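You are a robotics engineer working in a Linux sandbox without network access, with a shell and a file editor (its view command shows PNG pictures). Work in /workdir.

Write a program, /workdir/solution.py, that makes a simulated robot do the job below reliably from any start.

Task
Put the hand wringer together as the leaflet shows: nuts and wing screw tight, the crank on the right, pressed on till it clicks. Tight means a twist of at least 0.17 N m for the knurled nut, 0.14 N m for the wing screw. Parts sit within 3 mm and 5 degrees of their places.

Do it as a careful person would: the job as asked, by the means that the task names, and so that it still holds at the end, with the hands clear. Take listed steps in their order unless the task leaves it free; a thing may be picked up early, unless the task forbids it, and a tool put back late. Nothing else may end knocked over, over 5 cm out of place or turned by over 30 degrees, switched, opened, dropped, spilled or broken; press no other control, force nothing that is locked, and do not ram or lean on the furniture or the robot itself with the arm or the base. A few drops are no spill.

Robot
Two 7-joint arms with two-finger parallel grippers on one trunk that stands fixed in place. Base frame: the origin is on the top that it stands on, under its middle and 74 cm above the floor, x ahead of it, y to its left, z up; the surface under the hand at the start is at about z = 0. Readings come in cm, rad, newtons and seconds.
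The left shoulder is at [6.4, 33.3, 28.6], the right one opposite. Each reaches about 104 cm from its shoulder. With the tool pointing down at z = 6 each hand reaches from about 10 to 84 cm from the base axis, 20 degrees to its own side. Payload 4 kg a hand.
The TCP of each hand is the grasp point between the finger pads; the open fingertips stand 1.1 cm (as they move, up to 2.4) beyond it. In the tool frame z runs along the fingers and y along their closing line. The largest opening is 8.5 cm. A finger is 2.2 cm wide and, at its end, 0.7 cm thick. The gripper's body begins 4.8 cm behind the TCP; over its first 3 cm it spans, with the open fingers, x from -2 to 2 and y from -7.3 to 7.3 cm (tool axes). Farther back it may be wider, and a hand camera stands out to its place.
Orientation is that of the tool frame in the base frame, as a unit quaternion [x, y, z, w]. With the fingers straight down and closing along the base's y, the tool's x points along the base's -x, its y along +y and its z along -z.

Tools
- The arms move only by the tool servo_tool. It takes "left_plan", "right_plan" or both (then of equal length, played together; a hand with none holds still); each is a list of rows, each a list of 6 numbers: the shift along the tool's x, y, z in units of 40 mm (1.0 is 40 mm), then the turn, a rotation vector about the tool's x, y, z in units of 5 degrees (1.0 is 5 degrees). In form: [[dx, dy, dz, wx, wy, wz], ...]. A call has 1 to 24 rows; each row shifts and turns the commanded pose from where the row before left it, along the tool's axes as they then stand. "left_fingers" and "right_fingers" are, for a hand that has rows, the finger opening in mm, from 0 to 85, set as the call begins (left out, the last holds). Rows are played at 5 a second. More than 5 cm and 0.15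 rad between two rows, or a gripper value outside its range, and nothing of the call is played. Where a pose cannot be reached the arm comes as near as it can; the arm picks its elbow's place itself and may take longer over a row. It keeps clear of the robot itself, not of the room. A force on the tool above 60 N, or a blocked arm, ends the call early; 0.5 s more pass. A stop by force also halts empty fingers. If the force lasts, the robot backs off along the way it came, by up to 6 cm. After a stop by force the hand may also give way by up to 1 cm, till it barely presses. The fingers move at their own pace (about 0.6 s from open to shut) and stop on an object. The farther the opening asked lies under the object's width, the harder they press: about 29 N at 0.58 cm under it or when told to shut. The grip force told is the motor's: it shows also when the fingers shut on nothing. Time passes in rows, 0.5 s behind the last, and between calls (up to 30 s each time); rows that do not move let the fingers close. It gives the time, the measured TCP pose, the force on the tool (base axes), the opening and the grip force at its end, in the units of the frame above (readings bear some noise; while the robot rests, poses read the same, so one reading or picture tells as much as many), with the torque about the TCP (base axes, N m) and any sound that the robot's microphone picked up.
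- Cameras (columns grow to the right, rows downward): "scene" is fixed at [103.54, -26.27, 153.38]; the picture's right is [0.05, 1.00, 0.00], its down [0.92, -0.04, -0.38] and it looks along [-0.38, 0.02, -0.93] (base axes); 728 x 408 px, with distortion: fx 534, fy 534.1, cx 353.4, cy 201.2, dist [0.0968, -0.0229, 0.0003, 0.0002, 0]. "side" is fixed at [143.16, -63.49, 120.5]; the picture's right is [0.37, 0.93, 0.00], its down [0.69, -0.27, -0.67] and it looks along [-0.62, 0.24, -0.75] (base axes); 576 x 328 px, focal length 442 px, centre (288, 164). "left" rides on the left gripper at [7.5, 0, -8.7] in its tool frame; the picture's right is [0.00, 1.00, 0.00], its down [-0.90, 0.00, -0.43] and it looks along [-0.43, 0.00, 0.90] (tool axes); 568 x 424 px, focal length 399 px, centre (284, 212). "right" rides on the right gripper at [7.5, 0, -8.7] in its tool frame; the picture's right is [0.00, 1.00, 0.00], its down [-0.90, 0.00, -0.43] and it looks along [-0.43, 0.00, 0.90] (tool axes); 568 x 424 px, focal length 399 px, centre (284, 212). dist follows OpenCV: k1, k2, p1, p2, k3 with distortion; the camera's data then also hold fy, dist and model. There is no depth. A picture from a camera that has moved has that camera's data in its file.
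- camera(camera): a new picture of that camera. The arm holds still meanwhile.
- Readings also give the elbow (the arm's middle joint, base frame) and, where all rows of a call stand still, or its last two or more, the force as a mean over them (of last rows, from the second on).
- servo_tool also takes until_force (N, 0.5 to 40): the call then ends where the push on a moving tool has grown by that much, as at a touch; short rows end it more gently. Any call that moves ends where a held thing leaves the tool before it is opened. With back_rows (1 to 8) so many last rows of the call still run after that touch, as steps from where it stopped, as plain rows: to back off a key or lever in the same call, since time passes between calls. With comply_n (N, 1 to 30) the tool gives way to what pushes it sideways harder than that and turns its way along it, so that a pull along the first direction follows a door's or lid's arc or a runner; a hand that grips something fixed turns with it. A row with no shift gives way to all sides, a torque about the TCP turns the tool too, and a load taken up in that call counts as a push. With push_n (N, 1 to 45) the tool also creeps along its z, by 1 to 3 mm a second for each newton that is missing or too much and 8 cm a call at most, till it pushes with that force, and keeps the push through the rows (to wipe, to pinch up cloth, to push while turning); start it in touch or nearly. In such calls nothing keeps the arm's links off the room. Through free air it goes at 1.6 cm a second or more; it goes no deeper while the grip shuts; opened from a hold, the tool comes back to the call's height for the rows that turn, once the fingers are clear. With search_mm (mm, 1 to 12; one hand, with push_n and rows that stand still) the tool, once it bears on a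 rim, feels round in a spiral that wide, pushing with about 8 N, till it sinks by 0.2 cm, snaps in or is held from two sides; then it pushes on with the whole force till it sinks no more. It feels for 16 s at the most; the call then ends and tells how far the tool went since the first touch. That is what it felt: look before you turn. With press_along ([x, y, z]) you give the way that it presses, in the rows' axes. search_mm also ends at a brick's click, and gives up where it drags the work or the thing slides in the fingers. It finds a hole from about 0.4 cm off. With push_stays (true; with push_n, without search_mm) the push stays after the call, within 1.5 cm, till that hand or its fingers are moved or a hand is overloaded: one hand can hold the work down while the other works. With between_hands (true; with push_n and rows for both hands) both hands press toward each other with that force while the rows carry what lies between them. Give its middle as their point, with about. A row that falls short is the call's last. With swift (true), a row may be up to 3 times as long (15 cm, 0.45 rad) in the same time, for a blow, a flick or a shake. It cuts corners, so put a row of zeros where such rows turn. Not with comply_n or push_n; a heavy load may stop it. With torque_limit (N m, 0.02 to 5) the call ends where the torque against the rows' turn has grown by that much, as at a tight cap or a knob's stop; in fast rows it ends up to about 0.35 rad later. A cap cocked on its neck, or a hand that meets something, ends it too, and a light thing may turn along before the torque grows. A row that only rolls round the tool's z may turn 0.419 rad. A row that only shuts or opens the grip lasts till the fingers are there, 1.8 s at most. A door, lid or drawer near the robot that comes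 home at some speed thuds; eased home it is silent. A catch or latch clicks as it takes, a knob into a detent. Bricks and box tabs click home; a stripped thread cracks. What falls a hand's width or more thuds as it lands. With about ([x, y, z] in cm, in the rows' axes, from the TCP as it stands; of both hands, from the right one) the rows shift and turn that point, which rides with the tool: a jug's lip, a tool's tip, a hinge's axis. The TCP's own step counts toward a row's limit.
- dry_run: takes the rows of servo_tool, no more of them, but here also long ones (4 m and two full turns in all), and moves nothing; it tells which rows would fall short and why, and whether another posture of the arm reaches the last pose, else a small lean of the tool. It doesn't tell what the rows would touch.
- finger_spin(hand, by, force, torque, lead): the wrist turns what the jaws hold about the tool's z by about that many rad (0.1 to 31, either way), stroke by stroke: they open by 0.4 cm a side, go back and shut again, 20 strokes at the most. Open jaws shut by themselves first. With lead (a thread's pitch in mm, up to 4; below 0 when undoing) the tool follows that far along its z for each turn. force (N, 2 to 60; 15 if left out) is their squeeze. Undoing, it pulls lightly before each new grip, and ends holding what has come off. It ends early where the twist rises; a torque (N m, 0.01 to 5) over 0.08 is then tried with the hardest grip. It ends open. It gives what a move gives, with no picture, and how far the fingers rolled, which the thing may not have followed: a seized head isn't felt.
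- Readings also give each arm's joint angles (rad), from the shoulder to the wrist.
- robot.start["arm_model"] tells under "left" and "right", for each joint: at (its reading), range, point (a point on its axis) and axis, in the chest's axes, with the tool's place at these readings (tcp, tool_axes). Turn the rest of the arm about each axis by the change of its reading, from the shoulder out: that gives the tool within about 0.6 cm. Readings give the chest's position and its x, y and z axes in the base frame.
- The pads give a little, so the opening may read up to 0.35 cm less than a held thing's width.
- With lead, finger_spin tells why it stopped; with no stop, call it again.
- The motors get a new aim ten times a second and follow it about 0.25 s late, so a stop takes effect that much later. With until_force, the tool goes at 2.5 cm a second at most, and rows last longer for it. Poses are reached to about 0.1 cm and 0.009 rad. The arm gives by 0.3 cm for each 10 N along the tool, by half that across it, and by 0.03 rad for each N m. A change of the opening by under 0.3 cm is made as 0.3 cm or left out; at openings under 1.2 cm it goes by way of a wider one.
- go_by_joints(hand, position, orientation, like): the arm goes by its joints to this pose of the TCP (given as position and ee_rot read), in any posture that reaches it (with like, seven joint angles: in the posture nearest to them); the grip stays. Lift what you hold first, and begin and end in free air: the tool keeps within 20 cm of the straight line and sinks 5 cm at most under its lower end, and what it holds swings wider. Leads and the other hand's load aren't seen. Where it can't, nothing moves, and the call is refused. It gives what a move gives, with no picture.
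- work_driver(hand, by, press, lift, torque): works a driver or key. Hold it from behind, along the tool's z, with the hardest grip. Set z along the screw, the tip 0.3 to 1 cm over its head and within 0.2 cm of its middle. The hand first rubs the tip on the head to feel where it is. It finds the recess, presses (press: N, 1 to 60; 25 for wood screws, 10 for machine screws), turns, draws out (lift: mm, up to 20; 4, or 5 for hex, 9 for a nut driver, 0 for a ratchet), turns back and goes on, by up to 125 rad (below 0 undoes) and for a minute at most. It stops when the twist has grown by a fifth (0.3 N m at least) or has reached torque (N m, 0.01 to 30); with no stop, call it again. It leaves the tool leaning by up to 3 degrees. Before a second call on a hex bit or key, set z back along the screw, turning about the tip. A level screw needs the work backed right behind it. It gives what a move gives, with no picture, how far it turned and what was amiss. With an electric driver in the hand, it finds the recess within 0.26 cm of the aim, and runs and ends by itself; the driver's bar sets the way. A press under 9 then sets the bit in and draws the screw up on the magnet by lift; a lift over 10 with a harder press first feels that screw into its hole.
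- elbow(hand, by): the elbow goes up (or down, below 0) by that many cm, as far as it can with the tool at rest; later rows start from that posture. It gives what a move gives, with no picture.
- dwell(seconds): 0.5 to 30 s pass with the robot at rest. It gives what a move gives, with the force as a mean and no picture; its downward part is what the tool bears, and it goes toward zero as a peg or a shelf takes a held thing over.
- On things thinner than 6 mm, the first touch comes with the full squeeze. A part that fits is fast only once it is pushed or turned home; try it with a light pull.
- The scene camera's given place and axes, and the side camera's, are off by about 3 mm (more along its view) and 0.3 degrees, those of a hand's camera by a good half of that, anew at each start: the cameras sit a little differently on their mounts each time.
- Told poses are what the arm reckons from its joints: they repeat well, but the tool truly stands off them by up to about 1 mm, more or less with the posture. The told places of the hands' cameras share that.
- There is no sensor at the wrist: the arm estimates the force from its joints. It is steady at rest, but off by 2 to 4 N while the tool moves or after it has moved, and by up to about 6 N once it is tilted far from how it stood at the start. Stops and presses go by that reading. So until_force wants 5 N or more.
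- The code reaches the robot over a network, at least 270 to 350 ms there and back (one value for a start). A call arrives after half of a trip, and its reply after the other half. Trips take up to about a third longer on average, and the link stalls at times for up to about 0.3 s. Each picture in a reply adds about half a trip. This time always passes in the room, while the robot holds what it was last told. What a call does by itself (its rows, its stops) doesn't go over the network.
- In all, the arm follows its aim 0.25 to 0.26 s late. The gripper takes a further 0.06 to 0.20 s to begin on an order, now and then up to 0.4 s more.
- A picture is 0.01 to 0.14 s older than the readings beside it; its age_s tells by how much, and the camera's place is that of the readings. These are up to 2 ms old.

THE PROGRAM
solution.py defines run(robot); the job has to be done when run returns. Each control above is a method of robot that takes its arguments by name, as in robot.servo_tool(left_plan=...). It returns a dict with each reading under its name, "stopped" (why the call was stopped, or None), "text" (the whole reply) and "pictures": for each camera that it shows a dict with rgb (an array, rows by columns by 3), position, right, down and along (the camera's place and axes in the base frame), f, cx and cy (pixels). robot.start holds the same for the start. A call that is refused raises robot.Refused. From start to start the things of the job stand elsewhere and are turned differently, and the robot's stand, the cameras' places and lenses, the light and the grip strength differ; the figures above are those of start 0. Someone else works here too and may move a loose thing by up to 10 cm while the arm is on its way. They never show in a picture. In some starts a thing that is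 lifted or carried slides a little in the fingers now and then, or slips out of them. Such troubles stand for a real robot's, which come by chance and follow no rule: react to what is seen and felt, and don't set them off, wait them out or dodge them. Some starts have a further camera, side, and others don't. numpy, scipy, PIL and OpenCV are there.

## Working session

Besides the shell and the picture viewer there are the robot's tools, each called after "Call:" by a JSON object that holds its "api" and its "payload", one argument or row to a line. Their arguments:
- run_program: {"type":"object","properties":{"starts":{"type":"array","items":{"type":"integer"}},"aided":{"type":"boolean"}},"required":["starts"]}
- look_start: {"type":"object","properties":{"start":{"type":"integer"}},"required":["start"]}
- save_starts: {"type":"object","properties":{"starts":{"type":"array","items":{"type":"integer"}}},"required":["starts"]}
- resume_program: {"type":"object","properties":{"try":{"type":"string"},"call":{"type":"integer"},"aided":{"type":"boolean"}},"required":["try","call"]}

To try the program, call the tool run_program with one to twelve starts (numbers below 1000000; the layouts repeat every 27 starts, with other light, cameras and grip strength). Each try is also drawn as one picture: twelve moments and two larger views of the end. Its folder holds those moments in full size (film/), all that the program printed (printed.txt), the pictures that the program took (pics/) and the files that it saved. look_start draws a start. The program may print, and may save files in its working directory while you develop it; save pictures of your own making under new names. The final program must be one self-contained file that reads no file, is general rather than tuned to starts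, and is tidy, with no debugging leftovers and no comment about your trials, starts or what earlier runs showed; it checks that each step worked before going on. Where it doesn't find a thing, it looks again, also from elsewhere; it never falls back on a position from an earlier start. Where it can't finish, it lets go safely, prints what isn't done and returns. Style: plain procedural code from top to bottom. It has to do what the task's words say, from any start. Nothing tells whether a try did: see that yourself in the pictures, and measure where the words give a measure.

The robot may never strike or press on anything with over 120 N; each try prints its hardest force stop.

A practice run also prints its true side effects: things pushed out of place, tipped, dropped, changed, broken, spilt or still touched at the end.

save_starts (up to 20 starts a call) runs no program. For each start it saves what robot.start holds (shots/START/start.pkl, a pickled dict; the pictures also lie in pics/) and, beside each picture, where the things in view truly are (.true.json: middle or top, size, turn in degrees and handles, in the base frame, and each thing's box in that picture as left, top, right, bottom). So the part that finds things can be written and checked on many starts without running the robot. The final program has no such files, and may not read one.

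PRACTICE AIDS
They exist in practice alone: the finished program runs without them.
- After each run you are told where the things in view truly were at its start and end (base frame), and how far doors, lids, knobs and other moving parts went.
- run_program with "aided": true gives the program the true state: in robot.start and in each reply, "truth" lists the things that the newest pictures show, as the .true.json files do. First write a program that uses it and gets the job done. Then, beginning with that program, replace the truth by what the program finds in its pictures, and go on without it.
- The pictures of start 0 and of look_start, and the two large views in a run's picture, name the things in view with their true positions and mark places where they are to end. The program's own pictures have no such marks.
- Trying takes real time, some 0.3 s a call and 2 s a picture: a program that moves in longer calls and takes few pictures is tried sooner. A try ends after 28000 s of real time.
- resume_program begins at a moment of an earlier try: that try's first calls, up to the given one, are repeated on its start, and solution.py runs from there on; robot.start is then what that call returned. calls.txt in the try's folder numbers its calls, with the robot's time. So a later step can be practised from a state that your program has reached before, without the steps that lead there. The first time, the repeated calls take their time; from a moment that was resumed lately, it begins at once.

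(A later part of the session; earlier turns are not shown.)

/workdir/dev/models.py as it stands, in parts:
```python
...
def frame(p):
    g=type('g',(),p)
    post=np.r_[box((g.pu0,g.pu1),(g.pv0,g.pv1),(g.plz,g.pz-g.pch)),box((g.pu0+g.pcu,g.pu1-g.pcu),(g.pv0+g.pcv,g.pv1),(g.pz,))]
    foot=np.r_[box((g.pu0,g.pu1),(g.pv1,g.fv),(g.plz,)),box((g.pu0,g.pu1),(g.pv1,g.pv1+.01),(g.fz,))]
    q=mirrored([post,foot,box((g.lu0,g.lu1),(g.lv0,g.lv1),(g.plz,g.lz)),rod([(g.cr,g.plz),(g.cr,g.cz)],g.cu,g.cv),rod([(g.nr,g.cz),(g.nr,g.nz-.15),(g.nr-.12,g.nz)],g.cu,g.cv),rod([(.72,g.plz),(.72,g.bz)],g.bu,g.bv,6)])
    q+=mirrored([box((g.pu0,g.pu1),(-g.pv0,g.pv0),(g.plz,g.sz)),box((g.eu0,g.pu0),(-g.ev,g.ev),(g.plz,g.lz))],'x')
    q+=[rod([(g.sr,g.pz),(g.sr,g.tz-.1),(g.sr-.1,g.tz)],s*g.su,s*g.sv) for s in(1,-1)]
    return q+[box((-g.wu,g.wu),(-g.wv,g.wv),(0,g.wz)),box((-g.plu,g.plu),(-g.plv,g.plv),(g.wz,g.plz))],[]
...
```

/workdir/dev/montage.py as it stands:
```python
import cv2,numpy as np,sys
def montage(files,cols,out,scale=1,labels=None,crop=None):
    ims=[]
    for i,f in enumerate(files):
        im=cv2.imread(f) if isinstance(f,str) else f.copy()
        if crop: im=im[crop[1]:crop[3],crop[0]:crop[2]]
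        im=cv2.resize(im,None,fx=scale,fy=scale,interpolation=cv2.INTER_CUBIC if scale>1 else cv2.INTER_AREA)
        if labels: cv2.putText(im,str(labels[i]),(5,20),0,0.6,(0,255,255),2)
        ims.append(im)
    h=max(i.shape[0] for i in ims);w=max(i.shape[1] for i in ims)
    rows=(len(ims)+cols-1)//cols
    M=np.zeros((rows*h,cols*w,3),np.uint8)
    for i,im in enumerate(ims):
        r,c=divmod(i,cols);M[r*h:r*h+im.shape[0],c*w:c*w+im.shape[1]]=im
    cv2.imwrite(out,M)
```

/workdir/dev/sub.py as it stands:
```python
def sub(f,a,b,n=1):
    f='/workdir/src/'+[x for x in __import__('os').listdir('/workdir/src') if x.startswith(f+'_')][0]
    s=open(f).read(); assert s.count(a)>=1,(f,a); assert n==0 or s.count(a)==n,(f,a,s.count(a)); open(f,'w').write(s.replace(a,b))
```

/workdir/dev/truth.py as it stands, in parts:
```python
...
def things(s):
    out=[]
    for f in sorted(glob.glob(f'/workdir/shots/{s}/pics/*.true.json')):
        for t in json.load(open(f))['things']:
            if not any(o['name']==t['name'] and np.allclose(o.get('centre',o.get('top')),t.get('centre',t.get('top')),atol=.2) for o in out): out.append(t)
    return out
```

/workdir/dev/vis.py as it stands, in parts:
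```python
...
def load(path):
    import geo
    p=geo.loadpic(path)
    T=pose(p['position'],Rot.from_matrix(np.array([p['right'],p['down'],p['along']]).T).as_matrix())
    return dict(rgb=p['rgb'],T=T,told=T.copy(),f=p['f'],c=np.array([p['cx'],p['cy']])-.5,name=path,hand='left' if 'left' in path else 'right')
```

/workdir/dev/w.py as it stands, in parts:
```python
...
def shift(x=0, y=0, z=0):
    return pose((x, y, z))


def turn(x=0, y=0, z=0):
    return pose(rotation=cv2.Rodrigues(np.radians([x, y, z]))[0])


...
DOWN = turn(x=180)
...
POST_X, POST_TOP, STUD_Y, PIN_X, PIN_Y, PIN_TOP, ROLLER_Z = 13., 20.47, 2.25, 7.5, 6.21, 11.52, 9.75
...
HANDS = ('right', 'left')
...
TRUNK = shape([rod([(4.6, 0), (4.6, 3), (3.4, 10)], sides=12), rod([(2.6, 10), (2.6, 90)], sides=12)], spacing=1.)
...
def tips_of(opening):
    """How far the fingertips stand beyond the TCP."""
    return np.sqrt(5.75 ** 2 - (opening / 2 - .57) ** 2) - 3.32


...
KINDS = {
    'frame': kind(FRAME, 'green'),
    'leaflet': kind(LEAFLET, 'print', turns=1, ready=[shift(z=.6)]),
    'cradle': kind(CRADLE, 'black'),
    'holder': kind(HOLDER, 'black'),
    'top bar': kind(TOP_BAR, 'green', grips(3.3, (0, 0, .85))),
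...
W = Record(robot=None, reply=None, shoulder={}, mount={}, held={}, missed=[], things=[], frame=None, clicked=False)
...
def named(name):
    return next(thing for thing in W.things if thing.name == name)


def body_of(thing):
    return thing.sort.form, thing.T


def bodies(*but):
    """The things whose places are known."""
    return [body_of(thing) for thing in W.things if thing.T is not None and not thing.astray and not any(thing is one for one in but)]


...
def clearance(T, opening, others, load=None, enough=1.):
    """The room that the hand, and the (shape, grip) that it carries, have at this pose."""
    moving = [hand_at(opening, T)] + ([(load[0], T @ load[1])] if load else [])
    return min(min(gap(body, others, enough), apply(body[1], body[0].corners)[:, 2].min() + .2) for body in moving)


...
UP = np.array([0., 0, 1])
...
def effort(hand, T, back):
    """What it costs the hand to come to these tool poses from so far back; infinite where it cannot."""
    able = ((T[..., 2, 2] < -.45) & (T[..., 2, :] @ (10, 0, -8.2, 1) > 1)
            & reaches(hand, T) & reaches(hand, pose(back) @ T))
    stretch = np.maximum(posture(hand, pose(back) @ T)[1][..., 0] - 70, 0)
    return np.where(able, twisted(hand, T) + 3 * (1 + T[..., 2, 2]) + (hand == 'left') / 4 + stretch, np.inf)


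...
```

```bash
cd /workdir; cat src/h_*.py src/z_*.py
```

```text
# ---------------------------------------------------------------- putting parts in

def on_frame(camera):
    """A picture whose camera's place is corrected by how it shows the frame."""
    view = picture(camera)
    seen = W.frame.T
    for reach in (.5, .2):
        seen = fit(FRAME, seen, [view], (.12, .12, .12, .15, .15, .15), bodies(W.frame), reach, view.T)
    view.offset = W.frame.T @ inv(seen)
    log('  on frame', camera, np.round(support(FRAME, seen, [view], bodies(W.frame)), 2), steps_of(inv(W.frame.T @ shift(z=15)) @ seen @ shift(z=15)).round(2))
    view.T = view.offset @ view.T
    view.bodies = [(form, view.offset @ T) for form, T in view.bodies]
    return view


def backing(sort, T, way, others, room, most=16):
    """How far back along the way a part has to go from this pose before it has that much room for good."""
    return next((back for back in np.arange(most, 0, -.2) if gap((sort.form, pose(way * back) @ T), others, room) < room), 0)


def carry(hand, goal, end):
    """Brings the held part to the goal: low over the table to the frame's side, up, and slowly across."""
    thing, others = W.held[hand], obstacles(hand)
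    load, start = (thing.sort.form, thing.grip), tool(hand)[:3, 3] - goal[:3, 3]
    sink = max(0, apply(goal @ thing.grip, thing.sort.form.corners)[:, 2].min() - 5.5)
    room = clearance(goal, width(hand), others, load) - .1
    sides = [(W.frame.T @ turn(z=angle))[:3, 0] * distance for angle in range(0, 360, 45) for distance in range(7, 26, 3)]
    for side in sorted(sides, key=lambda side: np.linalg.norm(side) + .3 * np.linalg.norm((start - side)[:2])):
        high, low = pose(side) @ goal, pose(side - sink * UP) @ goal
        if (reaches(hand, low) and reaches(hand, high)
                and all(clearance(T, width(hand), others, load, 1.5) >= 1.5 for T in straight(high, low)[::-1])
                and all(clearance(T, width(hand), others, load) >= min(.8, room + .15 * apart(T, goal)[0])
                        for T in straight(high, goal, 1))
                and travel(hand, low, beyond=[high, goal, end])):
            move(hand, high, 2.8)
            if thing.sort.form.radius > 8:
                target = goal @ thing.grip
                in_hand(hand, [picture(hand)], tool(hand))
                goal = target @ inv(thing.grip)
            if feel(hand, goal, 9) < .5:
                return True
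            move(hand, high, 1.5)
            return False
    return travel(hand, goal, beyond=[end])


def watch(hand, seat, back):
    """Brings the other hand's camera to where it sees the held part and its seat. Returns the cameras that do."""
    thing, form = W.held[hand], W.held[hand].sort.form
    points = form.inner[np.abs(form.inner[:, 0]) >= .6 * form.high[0]] if form.radius > 8 else form.inner[:24]
    points = np.r_[apply(seat, points), apply(pose(back) @ seat, points)]
    swept = [hand_at(thing.width + 1, pose(by) @ seat @ inv(thing.grip)) for by in (0 * UP, 6 * UP)]
    if look(other_hand(hand), points, 26 + 1.1 * form.radius, [thing], (45, 58), [apply(tool(hand), CAMERA[:3, 3])], swept):
        return [hand, other_hand(hand)]
    return [hand]


def take_aim(hand, seat, cameras, trust):
    """Looks at the held part and the frame together. Returns the tool's pose that brings the part to its seat."""
    thing, views = W.held[hand], [on_frame(camera) for camera in cameras]
    if in_hand(hand, views, views[0].offset @ tool(hand), trust) < .35:
        raise Mishap(f'the {thing.name} lies askew in the fingers')
    return inv(views[0].offset) @ seat @ inv(thing.grip)


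def guide_in(name, seat, drop=0., axis=2, turns=None):
    """Fetches a part, brings it into its seat along that axis of its own, and lets go of it at most drop cm short.

    Returns the part and the cameras that have it in view."""
    sort, way = KINDS[name], seat[:3, axis]
    built = [body_of(thing) for thing in W.things if thing.fixed]
    entry = backing(sort, seat, way, built, .3) + .6
    hover = max(entry, backing(sort, seat, way, built, .9) + .3, (PIN_TOP + 1 - seat[2, 3]) * way[2])
    plan = fetch(name, Record(poses=alike(sort, seat, turns), way=way, hover=hover, drop=drop, seat=True))
    thing, hand, seat = plan.thing, plan.hand, plan.target
    goal = seat @ inv(thing.grip)
    if not carry(hand, pose(hover * way) @ goal, pose(drop * way) @ goal):
        W.missed.append((hand, pose(hover * way) @ goal))
        raise Mishap(f'there is no way to carry the {name} in this hold')
    cameras = watch(hand, seat, entry * way)
    log('  entry', entry, 'hover', hover, cameras)
    for trust in (.16, .1, .05):
        for back in (hover, entry, entry, entry):
            goal = take_aim(hand, seat, cameras, trust)
            error = steps_of(inv(tool(hand) @ thing.grip) @ pose(back * way) @ goal @ thing.grip)
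            off = np.linalg.norm(np.delete(error[:3], axis)) + np.radians(np.linalg.norm(error[3:])) * min(sort.form.radius, 6)
            log('  error', error.round(2), off)
            if off > .12:
                ease(hand, pose(back * way) @ goal, way)
            elif back == entry:
                break
            if back > entry and feel(hand, pose(entry * way) @ goal) > .3:
                break
        stop = next((back for back in np.arange(0, drop + .5, .15)
                     if passes(goal, way, [back], (thing.width + .8, thing.width), standing_obstacles(thing), .1)), None)
        if stop is None:
            break
        goal = pose(stop * way) @ goal
        if feel(hand, pose(-.15 * way) @ goal, 7, .3) > .38:
            push(hand, way, 8, 3, search_mm=4)
        short = (tool(hand) - goal)[:3, 3] @ way
        log('  stop', stop, 'short', short, (tool(hand) - goal)[:3, 3] @ W.frame.T[:3, :3])
        if short < .25:
            if stop and short < -.25:
                move(hand, pose(-short * way) @ tool(hand))
            let_go(hand)
            thing.T = seat
            withdraw(hand)
            return thing, cameras
        move(hand, pose((hover - stop - short) * way) @ tool(hand), 1)
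    raise Mishap(f'the {name} does not go in')


def sits(thing, seat, cameras, way=UP):
    """Whether a part shows in its seat, to these cameras as they stand or from better places."""
    form, others, eyes = thing.sort.form, bodies(thing), []
    seat = min(alike(thing.sort, seat), key=lambda T: apart(T, thing.T)[1])
    views = [on_frame(camera) for camera in cameras]
    for _ in range(3):
        T = fit(form, seat, views, (.08, .08, .06, .5, .5, .7), others, .25)
        score, in_view = support(form, T, views, others, across=way)
        short = max(support(form, pose(back * way) @ T, views, others, across=way)[0] for back in (.5, .8, 1.2))
        log('  sits', thing.name, score, in_view, 'short', short, _loc(T))
        _truth([thing.name])
        if in_view > .4 and score > max(.42, short + .1):
            thing.T = T
            return True
        if not look('right', apply(seat, form.inner), 17 + 1.5 * form.radius, [thing], (0, 20, 40, 55), eyes):
            break
        views.append(on_frame('right'))
        eyes.append(views[-1].T[:3, 3])
    return False


def lying_at(name, seat, depth=.25):
    """The loose part of that name that is in the seat already, or up to depth short of it; if there is one."""
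    for thing in loose():
        steps = [steps_of(inv(T) @ thing.T) for T in alike(thing.sort, seat, 24 if depth > .25 else None)]
        if thing.name == name and any(np.hypot(*step[:2]) < .35 and -.25 < step[2] < depth and np.linalg.norm(step[3:]) < 9
                                      for step in steps):
            return thing
    return None


def confirm(thing, seat, cameras=(), way=UP):
    if not sits(thing, seat, cameras, way):
        thing.astray = True
        raise Mishap(f'the {thing.name} does not sit in its place')


def put_in(name, seat, drop=0., on='frame'):
    """Lowers a part into its seat, which is given in the axes of the part that it goes on."""
    seat = named(on).T @ seat
    thing = lying_at(name, seat)
    if not thing:
        thing, cameras = guide_in(name, seat, drop)
        confirm(thing, seat, cameras)
    thing.fixed = True


# ---------------------------------------------------------------- threads

def come_over(thing, T, wide, opening, rolls):
    """Lowers an open hand round a part that is in its place, fingertips to the origin of T. Returns the hand."""
    goals = [T @ turn(z=roll) @ DOWN @ shift(z=-tips_of(wide)) for roll in rolls]
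    for cost, hand, k in sorted((effort(hand, goal, 6 * UP), hand, k) for hand in HANDS for k, goal in enumerate(goals)):
        goal = goals[k]
        if cost < np.inf and passes(goal, UP, (0, 3, 6), (opening, wide), standing_obstacles(thing), .1):
            park(other_hand(hand))
            if travel(hand, shift(z=6) @ goal, opening, [goal]):
                goal = inv(on_frame(hand).offset) @ goal
                ease(hand, shift(z=4.5) @ goal)
                if feel(hand, goal) < .3:
                    return hand
                thing.astray = True
                raise Mishap(f'the fingers met something over the {thing.name}')
    raise Stuck(f'the {thing.name} cannot be reached from above')


def spin(hand, angle, torque):
    """Turns what is between the fingers clockwise. True if the twist rose to the torque."""
    reply = call('finger_spin', hand=hand, by=float(np.radians(angle)), torque=torque, lead=1.2)
    if 'on nothing' in reply['text']:
        rest(hand, opening=6)
        raise Mishap('the fingers have lost what they were turning')
    return 'rose to the torque' in reply['text']


def screw_nut(end):
    seat = W.frame.T @ shift(end * POST_X, end * STUD_Y, POST_TOP + 1.18)
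    thing = lying_at('knurled nut', seat, 1.)
    if not thing:
        thing, cameras = guide_in('knurled nut', shift(z=.67) @ seat)
        confirm(thing, shift(z=.67) @ seat, cameras)
    hand = come_over(thing, shift(z=.5) @ seat, 2.46, 3.7, range(0, 360, 30))
    tight = any(spin(hand, 1700, .26) for _ in range(5))
    withdraw(hand)
    confirm(thing, seat, [hand])
    if not tight:
        raise Mishap('a nut does not get tight')
    thing.fixed = True


def screw_wings():
    """The last turn comes in short strokes, so that the jaws stay square to the wings."""
    seat = W.frame.T @ shift(z=POST_TOP + 2.03)
    thing = lying_at('wing screw', seat, 1.2)
    if not thing:
        thing, cameras = guide_in('wing screw', shift(z=.7) @ seat, 1.5, turns=24)
        confirm(thing, thing.T, cameras)
    hand = come_over(thing, thing.T @ shift(z=.4), 4.4, 5.6, ACROSS)
    thing.astray = True
    tight = any(spin(hand, 1700, .08) and any(spin(hand, 25, .22) for _ in range(4)) for _ in range(8))
    thing.T, thing.astray = seat @ turn(z=bearing_of((inv(seat) @ tool(hand))[:3, 1])), False
    withdraw(hand)
    confirm(thing, thing.T, [hand])
    if not tight:
        raise Mishap('the wing screw does not get tight')
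    thing.fixed = True


# ---------------------------------------------------------------- the boards and the crank

def point_at(thing, point, way, depth):
    """Brings the shut fingertips before a point of a thing that faces that way, with room to go depth further.

    Returns the hand, and the pose in which it touches the point."""
    tips, options = np.concatenate(mirrored([finger(0, .68, tips_of(0))], 'y')), []
    for side, lean, angle in itertools.product(range(0, 360, 15), (15, 30, 45, 60), (0, 180)):
        T = turn(z=side) @ turn(y=lean) @ turn(z=angle) @ DOWN
        if T[:3, 2] @ way < -.6:
            depths = apply(T, tips) @ way
            T = pose(point - apply(T, tips)[depths < depths.min() + .05].mean(0)) @ T
            options += [(effort(hand, T, 2 * way) + 4 * abs(T[:3, 1] @ way), hand, T) for hand in HANDS]
    for cost, hand, T in sorted(options, key=lambda option: option[0]):
        if cost < np.inf and passes(T, way, (-depth, 0, 2), [0], standing_obstacles(thing), .1):
            park(other_hand(hand))
            if travel(hand, pose(2 * way) @ T, 0, [T]):
                T = inv(on_frame(hand).offset) @ T
                ease(hand, pose(1.5 * way) @ T, way)
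                return hand, T
    raise Stuck(f'the {thing.name} cannot be reached for pressing')


def press(thing, point, way, forces):
    """Presses on a point of a thing against the way, harder and harder, till it clicks."""
    hand, T = point_at(thing, point, way, 1.)
    feel(hand, pose(-1.5 * way) @ T, 5, .3)
    for force in forces:
        push(hand, way, force)
        if W.clicked:
            break
    move(hand, pose(2 * way) @ T, 1)


def lay_board(side):
    """The hand would meet the bars, so the board comes leaning outward, and levels as it slides down its pins."""
    seat = W.frame.T @ shift(0, side * PIN_Y, 10.14)
    thing = lying_at('feed board', seat)
    if not thing:
        thing, cameras = guide_in('feed board', shift(z=PIN_TOP - 10.14) @ seat @ turn(x=-side * 21) @ shift(z=-.4))
        if not sits(thing, seat, cameras):
            press(thing, apply(thing.T, (0, 0, 1.1)), UP, [8])
            confirm(thing, seat)
    thing.fixed = True


def press_crank():
    """The crank comes swung a little to the front, where the hand has room for it."""
    seat, crank = W.frame.T @ shift(15., 0, ROLLER_Z) @ turn(x=-90), named('crank')
    way, step = seat[:3, 0], steps_of(inv(seat) @ crank.T)
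    if np.hypot(*step[1:3]) > .35 or not -.6 < step[0] < 1.5:
        W.clicked = False
        guide_in('crank', pose(.7 * way) @ seat @ turn(x=-16), axis=0)
        crank.T = pose(.3 * way) @ seat @ turn(x=-8)
    press(crank, apply(crank.T, (2.61, 0, 0)), way, (15, 25, 35, 45))
    if not W.clicked:
        crank.astray = True
        raise Mishap('the crank does not click')
    crank.fixed = True


def hang_crank():
    """Lets the jaws close round the handle, which brings the crank plumb."""
    crank = named('crank')
    hand = come_over(crank, W.frame.T @ shift(20.7, 0, ROLLER_Z - 7.4), 1.9, 7., (0, 180))
    rest(hand, 6, opening=1.9)
    rest(hand, opening=4)
    crank.T = W.frame.T @ shift(14.8, 0, ROLLER_Z) @ turn(x=-90)
    withdraw(hand)
    confirm(crank, crank.T, [hand], crank.T[:3, 0])


def centre_roller(name):
    """Pressing the crank on shoves the rollers to the left; a fingertip on the shaft's end takes one back."""
    roller, way = named(name), -W.frame.T[:3, 0]
    form = roller.sort.form
    for _ in range(4):
        park('left')
        points = apply(roller.T, form.points)
        look('right', points[apply(inv(W.frame.T), points)[:, 0] < -10], 22, [roller], (40, 55))
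        views, others = [on_frame('right')], bodies(roller)
        fits = [fit(form, pose(by * way) @ roller.T, views, (.15, .02, .02, 0, .05, .05), others, .25) for by in (-.2, 0, .2)]
        roller.T = max(fits, key=lambda T: support(form, T, views, others, across=way)[0])
        x, y, z = (inv(W.frame.T) @ roller.T)[:3, 3]
        log('  roller', x, y, z, [(round(support(form, T, views, others, across=way)[0], 2), round((inv(W.frame.T) @ T)[0, 3], 2)) for T in fits])
        _truth([name, 'crank'])
        if x > -.15:
            return
        hand, T = point_at(roller, apply(W.frame.T, (-14.75, 0, z)), way, 0.)
        for _ in range(4):
            if (tool(hand) - T)[:3, 3] @ way > .04:
                move(hand, T, .3)
        move(hand, pose(2 * way) @ T, 1)
        roller.T = pose(x / 2 * way) @ roller.T
    raise Stuck(f'the {name} stays too far to the left')


# ---------------------------------------------------------------- the job

def regroup():
    """After a mishap: sets down what the hands still hold, draws them clear and finds what has gone astray."""
    for hand in HANDS:
        if W.held[hand]:
            put_down(hand)
        elif clearance(tool(hand), width(hand), bodies(), enough=2.5) < 2.5:
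            withdraw(hand)
    for thing in W.things:
        if thing.astray:
            find_again(thing, [])


def attempt(step, *arguments):
    W.missed, trouble = [], None
    for _ in range(12):
        try:
            if trouble:
                regroup()
            return step(*arguments)
        except Mishap as mishap:
            log('MISHAP', mishap)
            trouble = mishap
    raise Stuck(trouble)


ENDS = (-1, 1)
STEPS = ([(put_in, 'drip pan', shift(z=5.48))]
         + [(put_in, 'bearing block', shift(end * POST_X, 0, 7.86), 4) for end in ENDS]
         + [(put_in, 'long roller', shift(z=ROLLER_Z)), (put_in, 'short roller', shift(z=13.35))]
         + [(put_in, 'pressure block', shift(end * POST_X, 0, 13.78), 2.5) for end in ENDS]
         + [(put_in, 'spring', shift(end * POST_X, 0, 15.56), .6) for end in ENDS]
         + [(put_in, 'pressure bar', shift(z=17.76)), (put_in, 'thrust pad', shift(z=.9), 0., 'pressure bar'),
            (put_in, 'top bar', shift(z=POST_TOP))]
         + [(screw_nut, end) for end in ENDS] + [(screw_wings,)] + [(lay_board, side) for side in ENDS] 
         + [(press_crank,), (hang_crank,), (centre_roller, 'long roller'), (centre_roller, 'short roller')])


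def run(robot):
    begin(robot)
    survey()
    for step in STEPS:
        attempt(*step)
```

```bash
cd /workdir; cat dev/hook.py dev/x_a.py dev/build.sh dev/fk.sh dev/lg.sh dev/ls.sh dev/dv.py dev/show.py; cat dev/fake.py dev/fake_more.py; nproc; free -g
```

```text
# ======== dev hook
import sys, os, time, pickle
sys.path.insert(0, '/workdir/dev')
import dv as _dv
_me = sys.modules.get(__name__) or Record(**globals())
_log = open('log.txt', 'w', buffering=1)
_n = [0]
_t0 = time.time()
def log(*a):
    print(*[round(float(x), 2) if isinstance(x, (float, np.floating)) else x for x in a], file=_log)
def _loc(T):
    return _dv.fmt(inv(W.frame.T) @ T) if W.frame is not None and W.frame.T is not None else _dv.fmt(T)
class _Spy:
    def __init__(s, robot): s._r = robot
    def __getattr__(s, k):
        f = getattr(s._r, k)
        if k in ('start', 'Refused'): return f
        def g(**a):
            _n[0] += 1
            short = {x: (len(y) if x.endswith('_plan') else y) for x, y in a.items() if x not in ('position', 'orientation', 'like')}
            try: r = f(**a)
            except s._r.Refused as e:
                log(f'#{_n[0]} {k} {short} REFUSED {e}'); raise
            extra = ' | '.join(l for l in r['text'].split('\n') if not l.startswith(('clock', 'left_', 'right_', 'chest')) and 'joints allow' not in l)
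            h = a.get('hand') or ('left' if 'left_plan' in a else 'right' if 'right_plan' in a else None)
            if k == "camera": pass
            elif k == "dry_run":
                if 'fall short' in r['text']: log(f'#{_n[0]} dry {extra[:330]}')
            elif h:
                T = pose(r[h + '_position'], Rotation.from_quat(r[h + '_ee_rot']).as_matrix())
                log(f"#{_n[0]} {r['clock']} {k} {short} {_loc(T)} F{r[h + '_ft_force']} w{r[h + '_width']} g{r[h + '_finger_force']} {extra}")
            else: log(f'#{_n[0]} {k} {short} [{time.time() - _t0:.0f}s] {extra if k != "camera" else ""}')
            return r
        return g
_begin = begin
def begin(robot):
    _begin(_Spy(robot))
_picture = picture
def picture(camera):
    v = _picture(camera); v.n = _n[0]; print(f'p{v.n}', end='', file=_log)
    shot = W.reply['pictures'][camera]
    _truth()
    pickle.dump(dict(reply={k: x for k, x in W.reply.items() if k != 'pictures'}, shot={k: x for k, x in shot.items() if k != 'rgb'}, state=_state(), camera=camera), open(f'v{v.n:03d}.pkl', 'wb'))
    return v
def _state():
    return dict(n=_n[0], shoulder=W.shoulder, mount=W.mount, model=W.model, lens=W.lens,
                extra={k: x for k, x in vars(W).items() if k not in ('robot', 'reply', 'shoulder', 'mount', 'model', 'lens', 'things', 'held', 'frame')},
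                things=[{k: x for k, x in vars(t).items() if k != 'sort'} for t in W.things],
                held={h: next((i for i, t in enumerate(W.things) if t is W.held[h]), None) for h in HANDS})
def _restore(robot, path):
    s = pickle.load(open(path, 'rb')); s = s.get('state', s)
    W.robot, W.reply = _Spy(robot), robot.start; _n[0] = s['n']
    for k in ('shoulder', 'mount', 'model', 'lens'): setattr(W, k, s[k])
    for k, x in s['extra'].items(): setattr(W, k, x)
    W.things = [Record(sort=KINDS[t['name']], **t) for t in s['things']]
    W.held = {h: None if i is None else W.things[i] for h, i in s['held'].items()}
    W.frame = next(t for t in W.things if t.name == 'frame')

_NAMES = {'coil spring': 'spring', 'hand crank': 'crank'}
def _truth(names=None):
    """logs truth minus belief for held things (frame axes)"""
    if not W.reply.get('truth') or W.frame is None or W.frame.T is None: return
    for thing in W.things:
        if thing.T is not None and (thing.grip is not None or names and thing.name in names):
            same = [t for t in W.reply['truth'] if _NAMES.get(t['name'], t['name']) == thing.name]
            if same:
                t = min(same, key=lambda t: np.linalg.norm(np.array(t['centre']) - middle_of(thing)))
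                d = W.frame.T[:3, :3].T @ (np.array(t['centre']) - middle_of(thing))
                log(' TRUE', thing.name, apply(inv(W.frame.T), t['centre']).round(2), 'off', d.round(2), 'tilt', t['tilt'], 'yaw', t['yaw'])
def _main(robot):
    import json
    cfg = json.load(open('/workdir/dev/cfg.json'))
    if robot.start['clock'] > 0:
        _restore(robot, f"/workdir/runs/{cfg['resume']}")
    else:
        begin(robot)
        survey()
        W.step = 0
    while W.step < min(len(STEPS), cfg.get('until', 99)):
        pickle.dump(_state(), open(f's{W.step}.pkl', 'wb'))
        log('=====', W.step, *STEPS[W.step][1:2], 'call', _n[0], 'clock', W.reply['clock'], f'cpu {time.process_time():.0f} wall {time.time() - _t0:.0f}')
        attempt(*STEPS[W.step])
        W.step += 1
    pickle.dump(_state(), open(f's{W.step}.pkl', 'wb'))
    log('===== end', W.step, 'call', _n[0])
def run(robot):
    import traceback
    try: _main(robot)
    except Exception as e:
        log('CRASH', ''.join(traceback.format_exc().splitlines(True)[-9:])); print(getattr(W, 'step', None), repr(e)[:100])
#!/bin/bash
cd /workdir
cat src/[a-z]_*.py > dev/w.py
if [ "$1" = final ]; then cp dev/w.py solution.py; else cat dev/w.py dev/hook.py ${1:+dev/$1.py} > solution.py; fi
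#!/bin/bash
cd /workdir/dev; export OMP_NUM_THREADS=1 OPENBLAS_NUM_THREADS=1
a=();b=();i=0; for s in ${@:-$(seq 0 26)}; do if ((i++%2)); then b+=($s); else a+=($s); fi; done
(timeout 570 python3 fake.py ${a[@]} > /tmp/a.txt 2>&1 &  timeout 570 python3 fake.py ${b[@]} >/tmp/b.txt 2>&1; wait); cat /tmp/a.txt /tmp/b.txt | sed "s/'//g; s/ block//g; s/pics [0-9]* //" | tr "\n" "|"
#!/bin/bash
# lg.sh RUNPREFIX FROM_STEP [TO_STEP] : compact log;  V=1 shows servo calls
f=/workdir/runs/$1/log.txt
awk -v a="$2" -v b="${3:-99}" '/===== /{s=($2=="end")?$3:$2} s>=a && s<=b && s!=""' $f | { if [ -z "$V" ]; then grep -vE '^(p[0-9]+)*#[0-9]+ [0-9.]+ servo_tool.* g[0-9.]+ $'; else cat; fi; } | sed -E "s/servo_tool //; s/'//g; s/_plan//; s/; the commanded pose now.*//; s/the force on the tool changed by as much as was asked/FORCE/; s/ +/ /g; s/\[ /[/g" | cut -c1-${C:-200}
#!/bin/bash
# ls.sh RUN FROM TO : short summary
/workdir/dev/lg.sh $1 $2 ${3:-99} | grep -v "on frame\|check\|^ entry\|until_force.*stopped in row [0-9]* (.....\? hand): FORCE" | sed -E 's/^(p[0-9]+)+//; s/ yaw.*//; s/pressure |knurled | block//; s/stops so far[^|]*//; s/hardest press[^|]*//' | awk '/TRUE/{t=$0; next} /in hand/{h=$0; if($4!=$5)print; next} / error/{e=e" "$NF; next} /stop /{print $0, "err" e, t; e=""; t=""; next} {print}' | sed -E 's/ +/ /g' | cut -c1-${K:-150}
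import sys; sys.path.insert(0,'/workdir/dev')
import numpy as np, cv2, pickle, glob, time, os
from montage import montage
np.set_printoptions(precision=2,suppress=True,linewidth=190)
def overlay(w,view,items,scale=2,others=(),labels=None):
    im=cv2.resize(np.clip(view.image[:,:,::-1],0,255).astype(np.uint8),None,fx=scale,fy=scale,interpolation=cv2.INTER_CUBIC)
    for k,(sh,T) in enumerate(items):
        idx=w.outline(view,sh,T,[o for o in list(items)+list(others) if o[1] is not T])
        uv=w.project(view,w.apply(T,sh.points[idx]))
        for u in uv:
            cv2.circle(im,tuple(((u+.5)*scale*8-4).astype(int)),7,(255,0,255),-1,cv2.LINE_AA,3)
        if labels and len(uv): cv2.putText(im,labels[k],tuple((uv.mean(0)*scale).astype(int)),0,.45,(255,0,0),1)
    return im
def fmt(T):
    from scipy.spatial.transform import Rotation as R
    return f"{T[:3,3]} {R.from_matrix(T[:3,:3]).as_euler('xyz',degrees=True)}"
import json
def loadshot(path):
    d=json.load(open(path.replace('.png','.json')))
    d={k:(np.array(v,float) if isinstance(v,list) else v) for k,v in d.items()}
    d['rgb']=cv2.imread(path)[:,:,::-1].copy()
    return d
def loadview(w,run,n):
    """view n of a run; sets the program's state to that moment"""
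    run=glob.glob(f'/workdir/runs/{run:03d}_*')[0] if isinstance(run,int) else run
    p=pickle.load(open(f'{run}/v{n:03d}.pkl','rb'));s=p['state'];W=w.W
    for k in ('shoulder','mount','model','lens'): setattr(W,k,s[k])
    for k,x in s['extra'].items(): setattr(W,k,x)
    W.things=[w.Record(sort=w.KINDS[t['name']],**t) for t in s['things']]
    W.held={h:None if i is None else W.things[i] for h,i in s['held'].items()}
    W.frame=next((t for t in W.things if t.name=='frame'),None)
    W.reply=p['reply'];shot=dict(p['shot'])
    cands=[f for f in sorted(glob.glob(f"{run}/pics/*_{p['camera']}.json")) if np.allclose(json.load(open(f))['position'],shot['position'],atol=1e-6)]
    order=[m for m in views_of(run) if m<=n and (lambda q:q['camera']==p['camera'] and np.allclose(q['shot']['position'],shot['position'],atol=1e-6))(pickle.load(open(f'{run}/v{m:03d}.pkl','rb')))] if len(cands)>1 else [n]
    cands=[c for c in cands if '/000_' not in c] or cands
    shot['rgb']=cv2.imread(cands[min(len(order),len(cands))-1].replace('.json','.png'))[:,:,::-1].copy()
    old=W.robot;W.robot=w.Record(camera=lambda camera:dict(pictures={camera:shot}))
    v=w.picture(p['camera']);W.robot=old;v.n=n
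    return v
def views_of(run):
    run=glob.glob(f'/workdir/runs/{run:03d}_*')[0] if isinstance(run,int) else run
    return sorted(int(os.path.basename(f)[1:-4]) for f in glob.glob(f'{run}/v[0-9]*.pkl'))
from dv import *
import w
from w import *
# show.py RUN scale n n n : views with the state's bodies
run=[r for r in glob.glob('/workdir/runs/*') if os.path.basename(r).startswith(sys.argv[1])][0];sc=float(sys.argv[2]);out=[]
raw='raw' in sys.argv
for n in [int(a) for a in sys.argv[3:] if a.isdigit()]:
    v=loadview(w,run,n)
    im=overlay(w,v,[] if raw else bodies(),sc);cv2.putText(im,str(n),(5,20),0,.7,(0,255,255),2);out.append(im)
montage(out,min(len(out),3 if sc<1.3 else 2),'/workdir/v/a.png')
"""kinematic stand-in: checks plans on the layouts. usage: fake.py start... (V=1 for log)"""
from dv import *
import w,truth,traceback,collections
from w import *
V=os.environ.get('V')
w.log=(lambda *a:print(*a)) if V else (lambda *a:notes.append(a) if a[0] in('relay','MISHAP','note') else 0)
w._loc=lambda T:fmt(inv(W.frame.T)@T)
WIDTH={}
class Fake:
    Refused=ValueError
    def __init__(s):
        s.T={h:from_polar(h,PARKED[h]) for h in HANDS};s.w={h:8.53 for h in HANDS};s.clock=0;s.pics=0
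    def reply(s,stopped=None):
        r=dict(stopped=stopped,text='',clock=round(s.clock))
        for h in HANDS:
            T=s.T[h];line=apply(T,(0,0,-WRIST))-W.shoulder[h];L=min(np.linalg.norm(line),73.4);line=unit(line)
            c=(UPPER_ARM**2+L*L-FOREARM**2)/(2*UPPER_ARM*L);up=unit((0,0,1)-line*line[2])
            r.update({h+'_position':T[:3,3].tolist(),h+'_ee_rot':Rotation.from_matrix(T[:3,:3]).as_quat(),h+'_width':s.w[h],h+'_elbow':W.shoulder[h]+UPPER_ARM*(line*c+up*np.sqrt(max(0,1-c*c))),h+'_ft_force':[0,0,0],h+'_moment':[0,0,0]})
        return r
    def servo_tool(s,**a):
        h='left' if 'left_plan' in a else 'right';rows=a[h+'_plan'];assert 0<len(rows)<=24
        for r in rows:
            r=np.array(r)*(4,4,4,5,5,5)
            assert np.linalg.norm(r[:3])<=5 and (np.linalg.norm(r[3:])<=8.59 or np.linalg.norm(r[3:5])<.01 and abs(r[5])<24),r
            s.T[h]=s.T[h]@twist(r)
        if h+'_fingers' in a:
            f=a[h+'_fingers']/10;s.w[h]=(f+.7 if f else .58) if f<s.w[h] and len(rows)<=4 and not np.abs(rows).max()>1e-6 else f
        s.clock+=len(rows)*.2+1
        return {**s.reply('torque' if 'torque_limit' in a else None),'text':'heard: snap' if 'push_n' in a else ''}
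    def finger_spin(s,**a):
        s.w[a['hand']]+=1.2;return {**s.reply(),'text':'rose to the torque'}
    def dry_run(s,**a):
        h='left' if 'left_plan' in a else 'right';T=s.T[h];ok=True
        for r in a[h+'_plan']:
            T=T@twist(np.array(r)*(4,4,4,5,5,5));L=np.linalg.norm(apply(T,(0,0,-WRIST))-W.shoulder[h]);ok&=25<L<73.2
        return dict(text='' if ok else 'fall short')
def picture(c):
    W.robot.pics+=1
    return Record(camera=c,T=tool(c)@CAMERA if c in HANDS else None,offset=np.eye(4),bodies=[])
w.picture=w.on_frame=picture
w.check_round=lambda *a:True
w.fit=lambda form,T,*a,**k:T
w.support=lambda *a,**k:(1.,1.)
def _sits(thing,seat,*a):
    thing.T=seat;return True
w.sits=_sits
w._truth=lambda *a:0
exec(open('/workdir/dev/fake_more.py').read()) if os.path.exists('/workdir/dev/fake_more.py') else 0
ref=pickle.load(open('/workdir/runs/012_start2/s0.pkl','rb'))
LAY=pickle.load(open('/workdir/dev/layouts.pkl','rb'))
for st in map(int,sys.argv[1:]):
    notes=[];t0=time.time()
    for k in ('shoulder','mount','model','lens'): setattr(W,k,ref[k])
    W.missed=[];W.things=[];W.held={h:None for h in HANDS}
    for name,T in LAY[st]: add_thing(name,T.copy())
    W.frame=W.things[0];W.robot=Fake();W.reply=W.robot.reply()
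    try:
        for i,step in enumerate(STEPS):
            w.log('=====',i,step[1:2]);attempt(*step)
        res='ok'
    except Exception as e:
        res=f'step {i} '+(repr(e) if isinstance(e,Stuck) else repr(e)[:90]+str(traceback.extract_tb(e.__traceback__)[-1][1:3]))
    print(st,res,f'sim {W.robot.clock:.0f} pics {W.robot.pics} cpu {time.time()-t0:.0f}',[' '.join(map(str,n[:2])).replace('relay ','r:')[:30] for n in notes],flush=True)
_travel=w.travel
def travel(hand,goal,opening=None,beyond=()):
    r=_travel(hand,goal,opening,beyond)
    if not r and os.environ.get('D'):
        held=W.held[hand];load=held and (held.sort.form,held.grip);o=obstacles(hand)
        print('   travel fails',hand,w._loc(tool(hand)),'->',w._loc(goal),'polar',to_polar(hand,tool(hand)),to_polar(hand,goal),'room',[round(clearance(T,width(hand),o,load,3),2) for T in (tool(hand),goal)],'routes',next(routes(hand,goal,width(hand)),None) is not None,reaches(hand,goal))
    return r
w.travel=travel
_cr=w.centre_roller
def centre_roller(name):
    r=named(name);r.T=pose(-.28*W.frame.T[:3,0])@r.T;_cr(name)
w.STEPS[:]=[(centre_roller,*s[1:]) if s[0] is _cr else s for s in w.STEPS]
2
               total        used        free      shared  buff/cache   available
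Mem:               3           0           3           0           0           3
Swap:              0           0           0
```

```bash
cd /workdir; dev/build.sh x_a; cat > dev/t_tmp.py <<'EOF'
from dv import *
import w
from w import *
w.log=print
s=pickle.load(open('/workdir/runs/022_start4/s17.pkl','rb'))
for k in ('shoulder','mount','model','lens'): setattr(W,k,s[k])
for k,x in s['extra'].items(): setattr(W,k,x)
W.things=[Record(sort=KINDS[t['name']],**t) for t in s['things']]
W.frame=W.things[0]; W.missed=[]
crank=named('crank'); crank.T=W.frame.T@shift(15,0,ROLLER_Z)@turn(x=-90); crank.fixed=True
others=bodies(crank)+[(TRUNK,np.eye(4))]
for x in (20.7,21.3):
  for lean in (0,10,20,30,40):
    for roll in (0,180):
        goal=W.frame.T@shift(x,0,ROLLER_Z-7.4)@turn(y=lean)@turn(z=roll)@DOWN@shift(z=-tips_of(1.9))
        print(x,lean,roll,[float(effort(h,goal,6*UP)) for h in HANDS],[round(clearance(shift(z=z)@goal,o,others,enough=2),2) for z in (0,3,6) for o in (7,1.9)], round(clearance(goal,7,[body_of(crank)]),2))
EOF
cd dev; python3 t_tmp.py
```

```text
20.7 0 0 [inf, inf] [np.float64(0.46), np.float64(0.46), np.float64(0.66), np.float64(0.66), np.float64(0.66), np.float64(0.66)] 1.0
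20.7 0 180 [inf, 0.29347118229302976] [np.float64(-1.47), np.float64(-1.47), np.float64(-1.72), np.float64(-1.72), np.float64(-1.18), np.float64(-1.18)] 1.0
20.7 10 0 [0.5721055024725338, 1.2507945787242778] [2, 2, 2, 2, 2, 2] 1.0
20.7 10 180 [0.5178149872167244, 0.33912591096498024] [np.float64(-0.8), np.float64(-0.8), np.float64(-0.63), np.float64(-0.63), np.float64(-0.4), np.float64(-0.4)] 1.0
20.7 20 0 [0.6988401056907005, inf] [2, 2, 2, 2, 2, 2] 1.0
20.7 20 180 [inf, inf] [np.float64(0.38), np.float64(0.38), np.float64(0.44), np.float64(0.44), np.float64(0.33), np.float64(0.33)] 1.0
20.7 30 0 [0.911763317525625, 1.6046097734521836] [2, 2, 2, 2, 2, 2] 1.0
20.7 30 180 [inf, 0.69567453904354] [2, 2, 2, 2, 2, 2] 1.0
20.7 40 0 [inf, inf] [np.float64(0.78), np.float64(0.78), np.float64(0.78), np.float64(0.78), np.float64(0.78), np.float64(0.78)] 1.0
20.7 40 180 [inf, inf] [np.float64(0.78), np.float64(0.78), np.float64(0.78), np.float64(0.78), np.float64(0.78), np.float64(0.78)] 1.0
21.3 0 0 [inf, inf] [np.float64(1.06), np.float64(1.06), np.float64(1.26), np.float64(1.26), np.float64(1.26), np.float64(1.26)] 1.0
21.3 0 180 [inf, 0.29442686732436063] [np.float64(-1.33), np.float64(-1.33), np.float64(-1.12), np.float64(-1.12), np.float64(-1.18), np.float64(-1.18)] 1.0
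21.3 10 0 [0.5601740005098544, 1.249817452871139] [2, 2, 2, 2, 2, 2] 1.0
21.3 10 180 [0.5297464891794036, 0.340103036818119] [np.float64(-0.78), np.float64(-0.78), np.float64(-0.71), np.float64(-0.71), np.float64(-0.4), np.float64(-0.4)] 1.0
21.3 20 0 [0.6868887554352612, inf] [2, 2, 2, 2, 2, 2] 1.0
21.3 20 180 [inf, inf] [np.float64(0.84), np.float64(0.84), np.float64(0.86), np.float64(0.86), np.float64(0.89), np.float64(0.89)] 1.0
21.3 30 0 [0.899801811850282, 1.6035905450774417] [2, 2, 2, 2, 2, 2] 1.0
21.3 30 180 [inf, 0.6966937674182818] [2, 2, 2, 2, 2, 2] 1.0
21.3 40 0 [inf, inf] [np.float64(0.39), np.float64(0.39), np.float64(0.39), np.float64(0.39), np.float64(0.39), np.float64(0.39)] 1.0
21.3 40 180 [inf, inf] [np.float64(0.39), np.float64(0.39), np.float64(0.39), np.float64(0.39), np.float64(0.39), np.float64(0.39)] 1.0
```

```bash
cd /workdir; ls runs/022_start4 runs/022_start4/film; cat runs/022_start4/*.txt | tail -60 | cut -c1-260
```

```text
runs/022_start4:
calls.txt
film
film.png
log.txt
pics
printed.txt
s15.pkl
s16.pkl
s17.pkl
solution.py
v611.pkl
v614.pkl
v622.pkl
v627.pkl
v628.pkl
v631.pkl
v632.pkl
v636.pkl
v637.pkl
v643.pkl
v651.pkl
v656.pkl
v657.pkl
v660.pkl
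v661.pkl
v665.pkl
v666.pkl
v672.pkl
v684.pkl
v685.pkl
v688.pkl
v689.pkl
v691.pkl
v692.pkl
v704.pkl

runs/022_start4/film:
00_1516s.png
01_1516s.png
02_1629s.png
03_1629s.png
04_1735s.png
05_1735s.png
06_1827s.png
07_1827s.png
08_1927s.png
09_1927s.png
10_1952s.png
11_1952s.png
#668 1853.4 servo_tool {'right_plan': 8} [-6.29 22.62 42.02] [-179.77   -0.25 -175.17] F[-1.4, 0.6, 0.8] w6.0 g0.2 
#670 1859.4 servo_tool {'left_plan': 24, 'left_fingers': 85.0} [29.94 -8.09  9.85] [ 179.41  -12.45 -108.69] F[0.4, -1.9, -1.0] w8.52 g0.0 
#671 1860.5 servo_tool {'left_plan': 2, 'left_fingers': 85.0} [30.62 -8.22  8.87] [-179.89  -14.06 -103.95] F[2.2, 0.0, -1.0] w8.52 g0.0 
p672  check crank 0.94 0.97 [-0.12  0.11 -0.01  0.    0.   -0.32]
#673 1862.5 servo_tool {'left_plan': 3, 'left_fingers': 19.8} [30.52 -8.26  5.39] [ 179.61  -13.83 -103.3 ] F[0.8, 0.4, 0.0] w1.99 g0.1 
#674 1864.5 servo_tool {'left_plan': 6, 'until_force': 7} [30.48 -8.34  2.94] [-179.99  -14.04 -104.05] F[0.4, -0.1, -1.2] w1.99 g0.1 
#675 1866.0 servo_tool {'left_plan': 3, 'left_fingers': 0.0} [30.49 -8.34  2.96] [ 179.99  -14.03 -103.93] F[0.5, -0.1, -1.3] w0.65 g40.8 
#676 1868.7 servo_tool {'left_plan': 9, 'until_force': 20} [30.53 -8.25  6.97] [ 179.95  -14.04 -103.56] F[1.1, 0.0, -3.3] w0.65 g41.0 
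#678 1872.8 servo_tool {'left_plan': 15} [25.18 -7.64  7.89] [179.77  59.81 -90.3 ] F[0.5, 0.6, -3.1] w0.65 g41.2 
#679 1873.9 servo_tool {'left_plan': 1} [25.36 -7.65  7.84] [-179.62   60.13  -89.73] F[0.6, -0.4, -2.7] w0.65 g40.8 
#680 1877.9 servo_tool {'left_plan': 16, 'until_force': 9} [20.22 -2.6   7.81] [-179.85   59.97  -89.74] F[1.4, 0.0, -3.2] w0.65 g40.9 
#682 1884.2 servo_tool {'right_plan': 24, 'right_fingers': 85.0} [13.28  5.24 31.56] [161.1   15.03 -62.94] F[-0.2, 1.2, 1.2] w8.52 g0.0 
#683 1889.5 servo_tool {'right_plan': 23, 'right_fingers': 85.0} [30.31 11.68 22.15] [179.72  45.26  44.85] F[1.6, 1.1, -0.1] w8.52 g0.1 
  entry 2.0 hover 2.3 ['left', 'right']
p684  on frame left [0.87 0.11] [-0.23 -0.04  0.1   0.    0.05  0.04]
p685  on frame right [0.82 0.38] [-0.   -0.12  0.13 -0.09  0.09  0.06]
  in hand 2 0.83 0.83 [0.04 0.05 0.02]
  error [-0.16 -0.18 -0.14  0.09  0.13  0.22] 0.26
#686 1892.1 servo_tool {'left_plan': 3} [20.03 -2.76  8.1 ] [-179.85   59.97  -89.74] F[0.1, 0.7, -1.6] w0.65 g40.9 
#687 1893.1 servo_tool {'left_plan': 1, 'until_force': 7} [19.72 -2.65  7.99] [179.09  59.95 -91.07] F[-0.1, 0.0, -3.1] w0.65 g41.9 
p688  on frame left [0.74 0.12] [-0.19 -0.13  0.15  0.07  0.03  0.1 ]
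p689  on frame right [0.8  0.39] [-0.02 -0.13  0.12 -0.09  0.08  0.06]
  in hand 2 0.8 0.8 [ 0.03 -0.09  0.01]
  error [ 0.05 -0.04 -0.08  0.16 -0.25 -0.52] 0.15
#690 1895.9 servo_tool {'left_plan': 3} [19.82 -2.72  8.07] [179.72  60.22 -89.94] F[0.9, 0.6, -2.3] w0.65 g41.5 
p691  on frame left [0.77 0.12] [-0.2  -0.1   0.13  0.12  0.02  0.13]
p692  on frame right [0.8  0.39] [-0.02 -0.14  0.11 -0.08  0.09  0.06]
  in hand 2 0.8 0.8 [ 0.02  0.05 -0.03]
  error [-0.03 -0.01  0.04 -0.09  0.2  -0.07] 0.07
#693 1899.1 servo_tool {'left_plan': 8, 'until_force': 7} [19.01 -2.72  8.01] [-179.98   60.38  -90.01] F[-0.2, 0.6, -2.2] w0.65 g41.0 stopped in row 6 (left hand): the force on the tool changed by as much as was asked; the commanded pose now lies on the row's
#694 1900.4 servo_tool {'left_plan': 5, 'until_force': 7} [18.98 -2.76  8.1 ] [-179.62   60.13  -89.73] F[0.2, 2.3, -2.1] w0.65 g41.7 stopped in row 3 (left hand): the force on the tool changed by as much as was asked; the commanded pose now lies on the row's 
#695 1909.9 servo_tool {'left_plan': 3, 'push_n': 8, 'press_along': [-0.0023412563560430465, 0.9999940742961999, -0.0025238643311229696], 'search_mm': 4} [17.   -2.59  7.76] [179.26  61.75 -92.01] F[-0.2, 2.7, -2.2] w0.65 g41.3 the left tool went since the fir
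  stop 0.0 short -0.79 [-0.79  0.1  -0.31]
#696 1911.1 servo_tool {'left_plan': 2} [17.72 -2.6   7.74] [179.38  61.73 -91.82] F[0.5, -0.8, -1.8] w0.65 g41.0 
#697 1912.7 servo_tool {'left_plan': 3, 'left_fingers': 13.799999999999999} [17.78 -2.68  7.77] [179.38  61.73 -91.82] F[1.0, 0.7, -1.2] w1.4 g0.1 
#698 1914.7 servo_tool {'left_plan': 6} [17.66 -7.03 10.19] [179.26  61.75 -92.01] F[0.7, -1.0, -1.9] w1.4 g0.1 
#700 1920.7 servo_tool {'left_plan': 24} [ 41.42 -44.52  38.2 ] [-179.77   -0.3  -140.2 ] F[0.5, -0.8, -1.7] w1.4 g0.1 
#702 1927.1 servo_tool {'right_plan': 24, 'right_fingers': 0.0} [22.86 12.47 40.62] [169.79  28.46 -16.4 ] F[-0.3, 1.3, -1.3] w0.0 g33.1 
#703 1932.1 servo_tool {'right_plan': 21, 'right_fingers': 0.0} [22.65  0.12 10.62] [179.92  45.26 -15.  ] F[-0.5, 1.4, 0.5] w0.0 g32.6 
p704  on frame right [0.79 0.24] [-0.12 -0.12 -0.   -0.02 -0.    0.05]
#705 1934.1 servo_tool {'right_plan': 3} [22.05 -0.01 10.72] [179.51  44.77 -15.66] F[-0.8, 1.8, 1.5] w0.0 g33.4 
#706 1936.3 servo_tool {'right_plan': 11, 'until_force': 5} [20.76 -0.02 10.72] [179.82  44.75 -14.92] F[-0.4, 1.6, -0.7] w0.0 g33.0 stopped in row 7 (right hand): the force on the tool changed by as much as was asked; the commanded pose now lies on the row's 
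#707 1937.9 servo_tool {'right_plan': 6, 'until_force': 5} [20.14 -0.09 10.75] [-179.96   45.23  -15.12] F[-0.2, 2.5, 1.0] w0.0 g33.2 stopped in row 4 (right hand): the force on the tool changed by as much as was asked; the commanded pose now lies on the row's
#708 1939.3 servo_tool {'right_plan': 4, 'until_force': 5} [20.07 -0.06 10.66] [-179.9    45.04  -14.87] F[-1.0, 2.9, 0.1] w0.0 g33.1 stopped in row 3 (right hand): the force on the tool changed by as much as was asked; the commanded pose now lies on the row's
#709 1942.1 servo_tool {'right_plan': 10, 'push_n': 15, 'press_along': [-0.683003948929819, 0.25777992473646055, 0.6834143078317412]} [19.89 -0.08 10.72] [-179.78   44.67  -14.75] F[-10.7, 10.1, 3.1] w0.0 g33.5 
#710 1944.9 servo_tool {'right_plan': 10, 'push_n': 25, 'press_along': [-0.6877192430705056, 0.2573435424045503, 0.6788346955579158]} [19.82 -0.16 10.72] [-179.7    44.36  -14.6 ] F[-19.1, 15.5, 3.4] w0.0 g31.7 
#711 1947.7 servo_tool {'right_plan': 10, 'push_n': 35, 'press_along': [-0.6919020051712653, 0.25564320057561146, 0.6752171274778503]} [19.73 -0.2  10.76] [-179.63   43.85  -14.51] F[-27.9, 21.5, 4.0] w0.0 g31.9 heard: snap
#712 1950.5 servo_tool {'right_plan': 10, 'push_n': 45, 'press_along': [-0.6981903345193798, 0.254914387182806, 0.6689909655525482]} [19.7  -0.24 10.8 ] [-179.69   43.41  -14.58] F[-35.5, 27.2, 5.5] w0.0 g32.7 
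#713 1952.1 servo_tool {'right_plan': 4} [20.52  0.19 10.48] [179.8   46.63 -15.09] F[0.2, 1.4, -0.3] w0.0 g33.3 
CRASH          ~~~~~^^^^^^^
  File "solution.py", line 1663, in _main
    attempt(*STEPS[W.step])
    ~~~~~~~^^^^^^^^^^^^^^^^
  File "solution.py", line 1557, in attempt
    return step(*arguments)
  File "solution.py", line 1529, in press_crank
    raise Stuck('the crank does not click')
<run_path>.Stuck: the crank does not click

17 Stuck('the crank does not click')
```

```bash
cd /workdir/dev; python3 - <<'EOF'
from sub import sub
sub('h', "W.frame.T @ shift(20.7, 0, ROLLER_Z - 7.4), 1.9, 7., (0, 180))", "W.frame.T @ shift(20.7, 0, ROLLER_Z - 7.4) @ turn(y=12), 1.9, 7., (0, 180))")
EOF
cd ..; dev/build.sh x_a; cd dev; time python3 fake.py 4; cat cfg.json
```

```text
4 ok sim 989 pics 106 cpu 27 ['r:bearing block', 'r:bearing block', 'r:spring']
{"resume":"022_start4/s17.pkl"}
real	0m28.269s
user	0m32.261s
sys	0m0.091s
```

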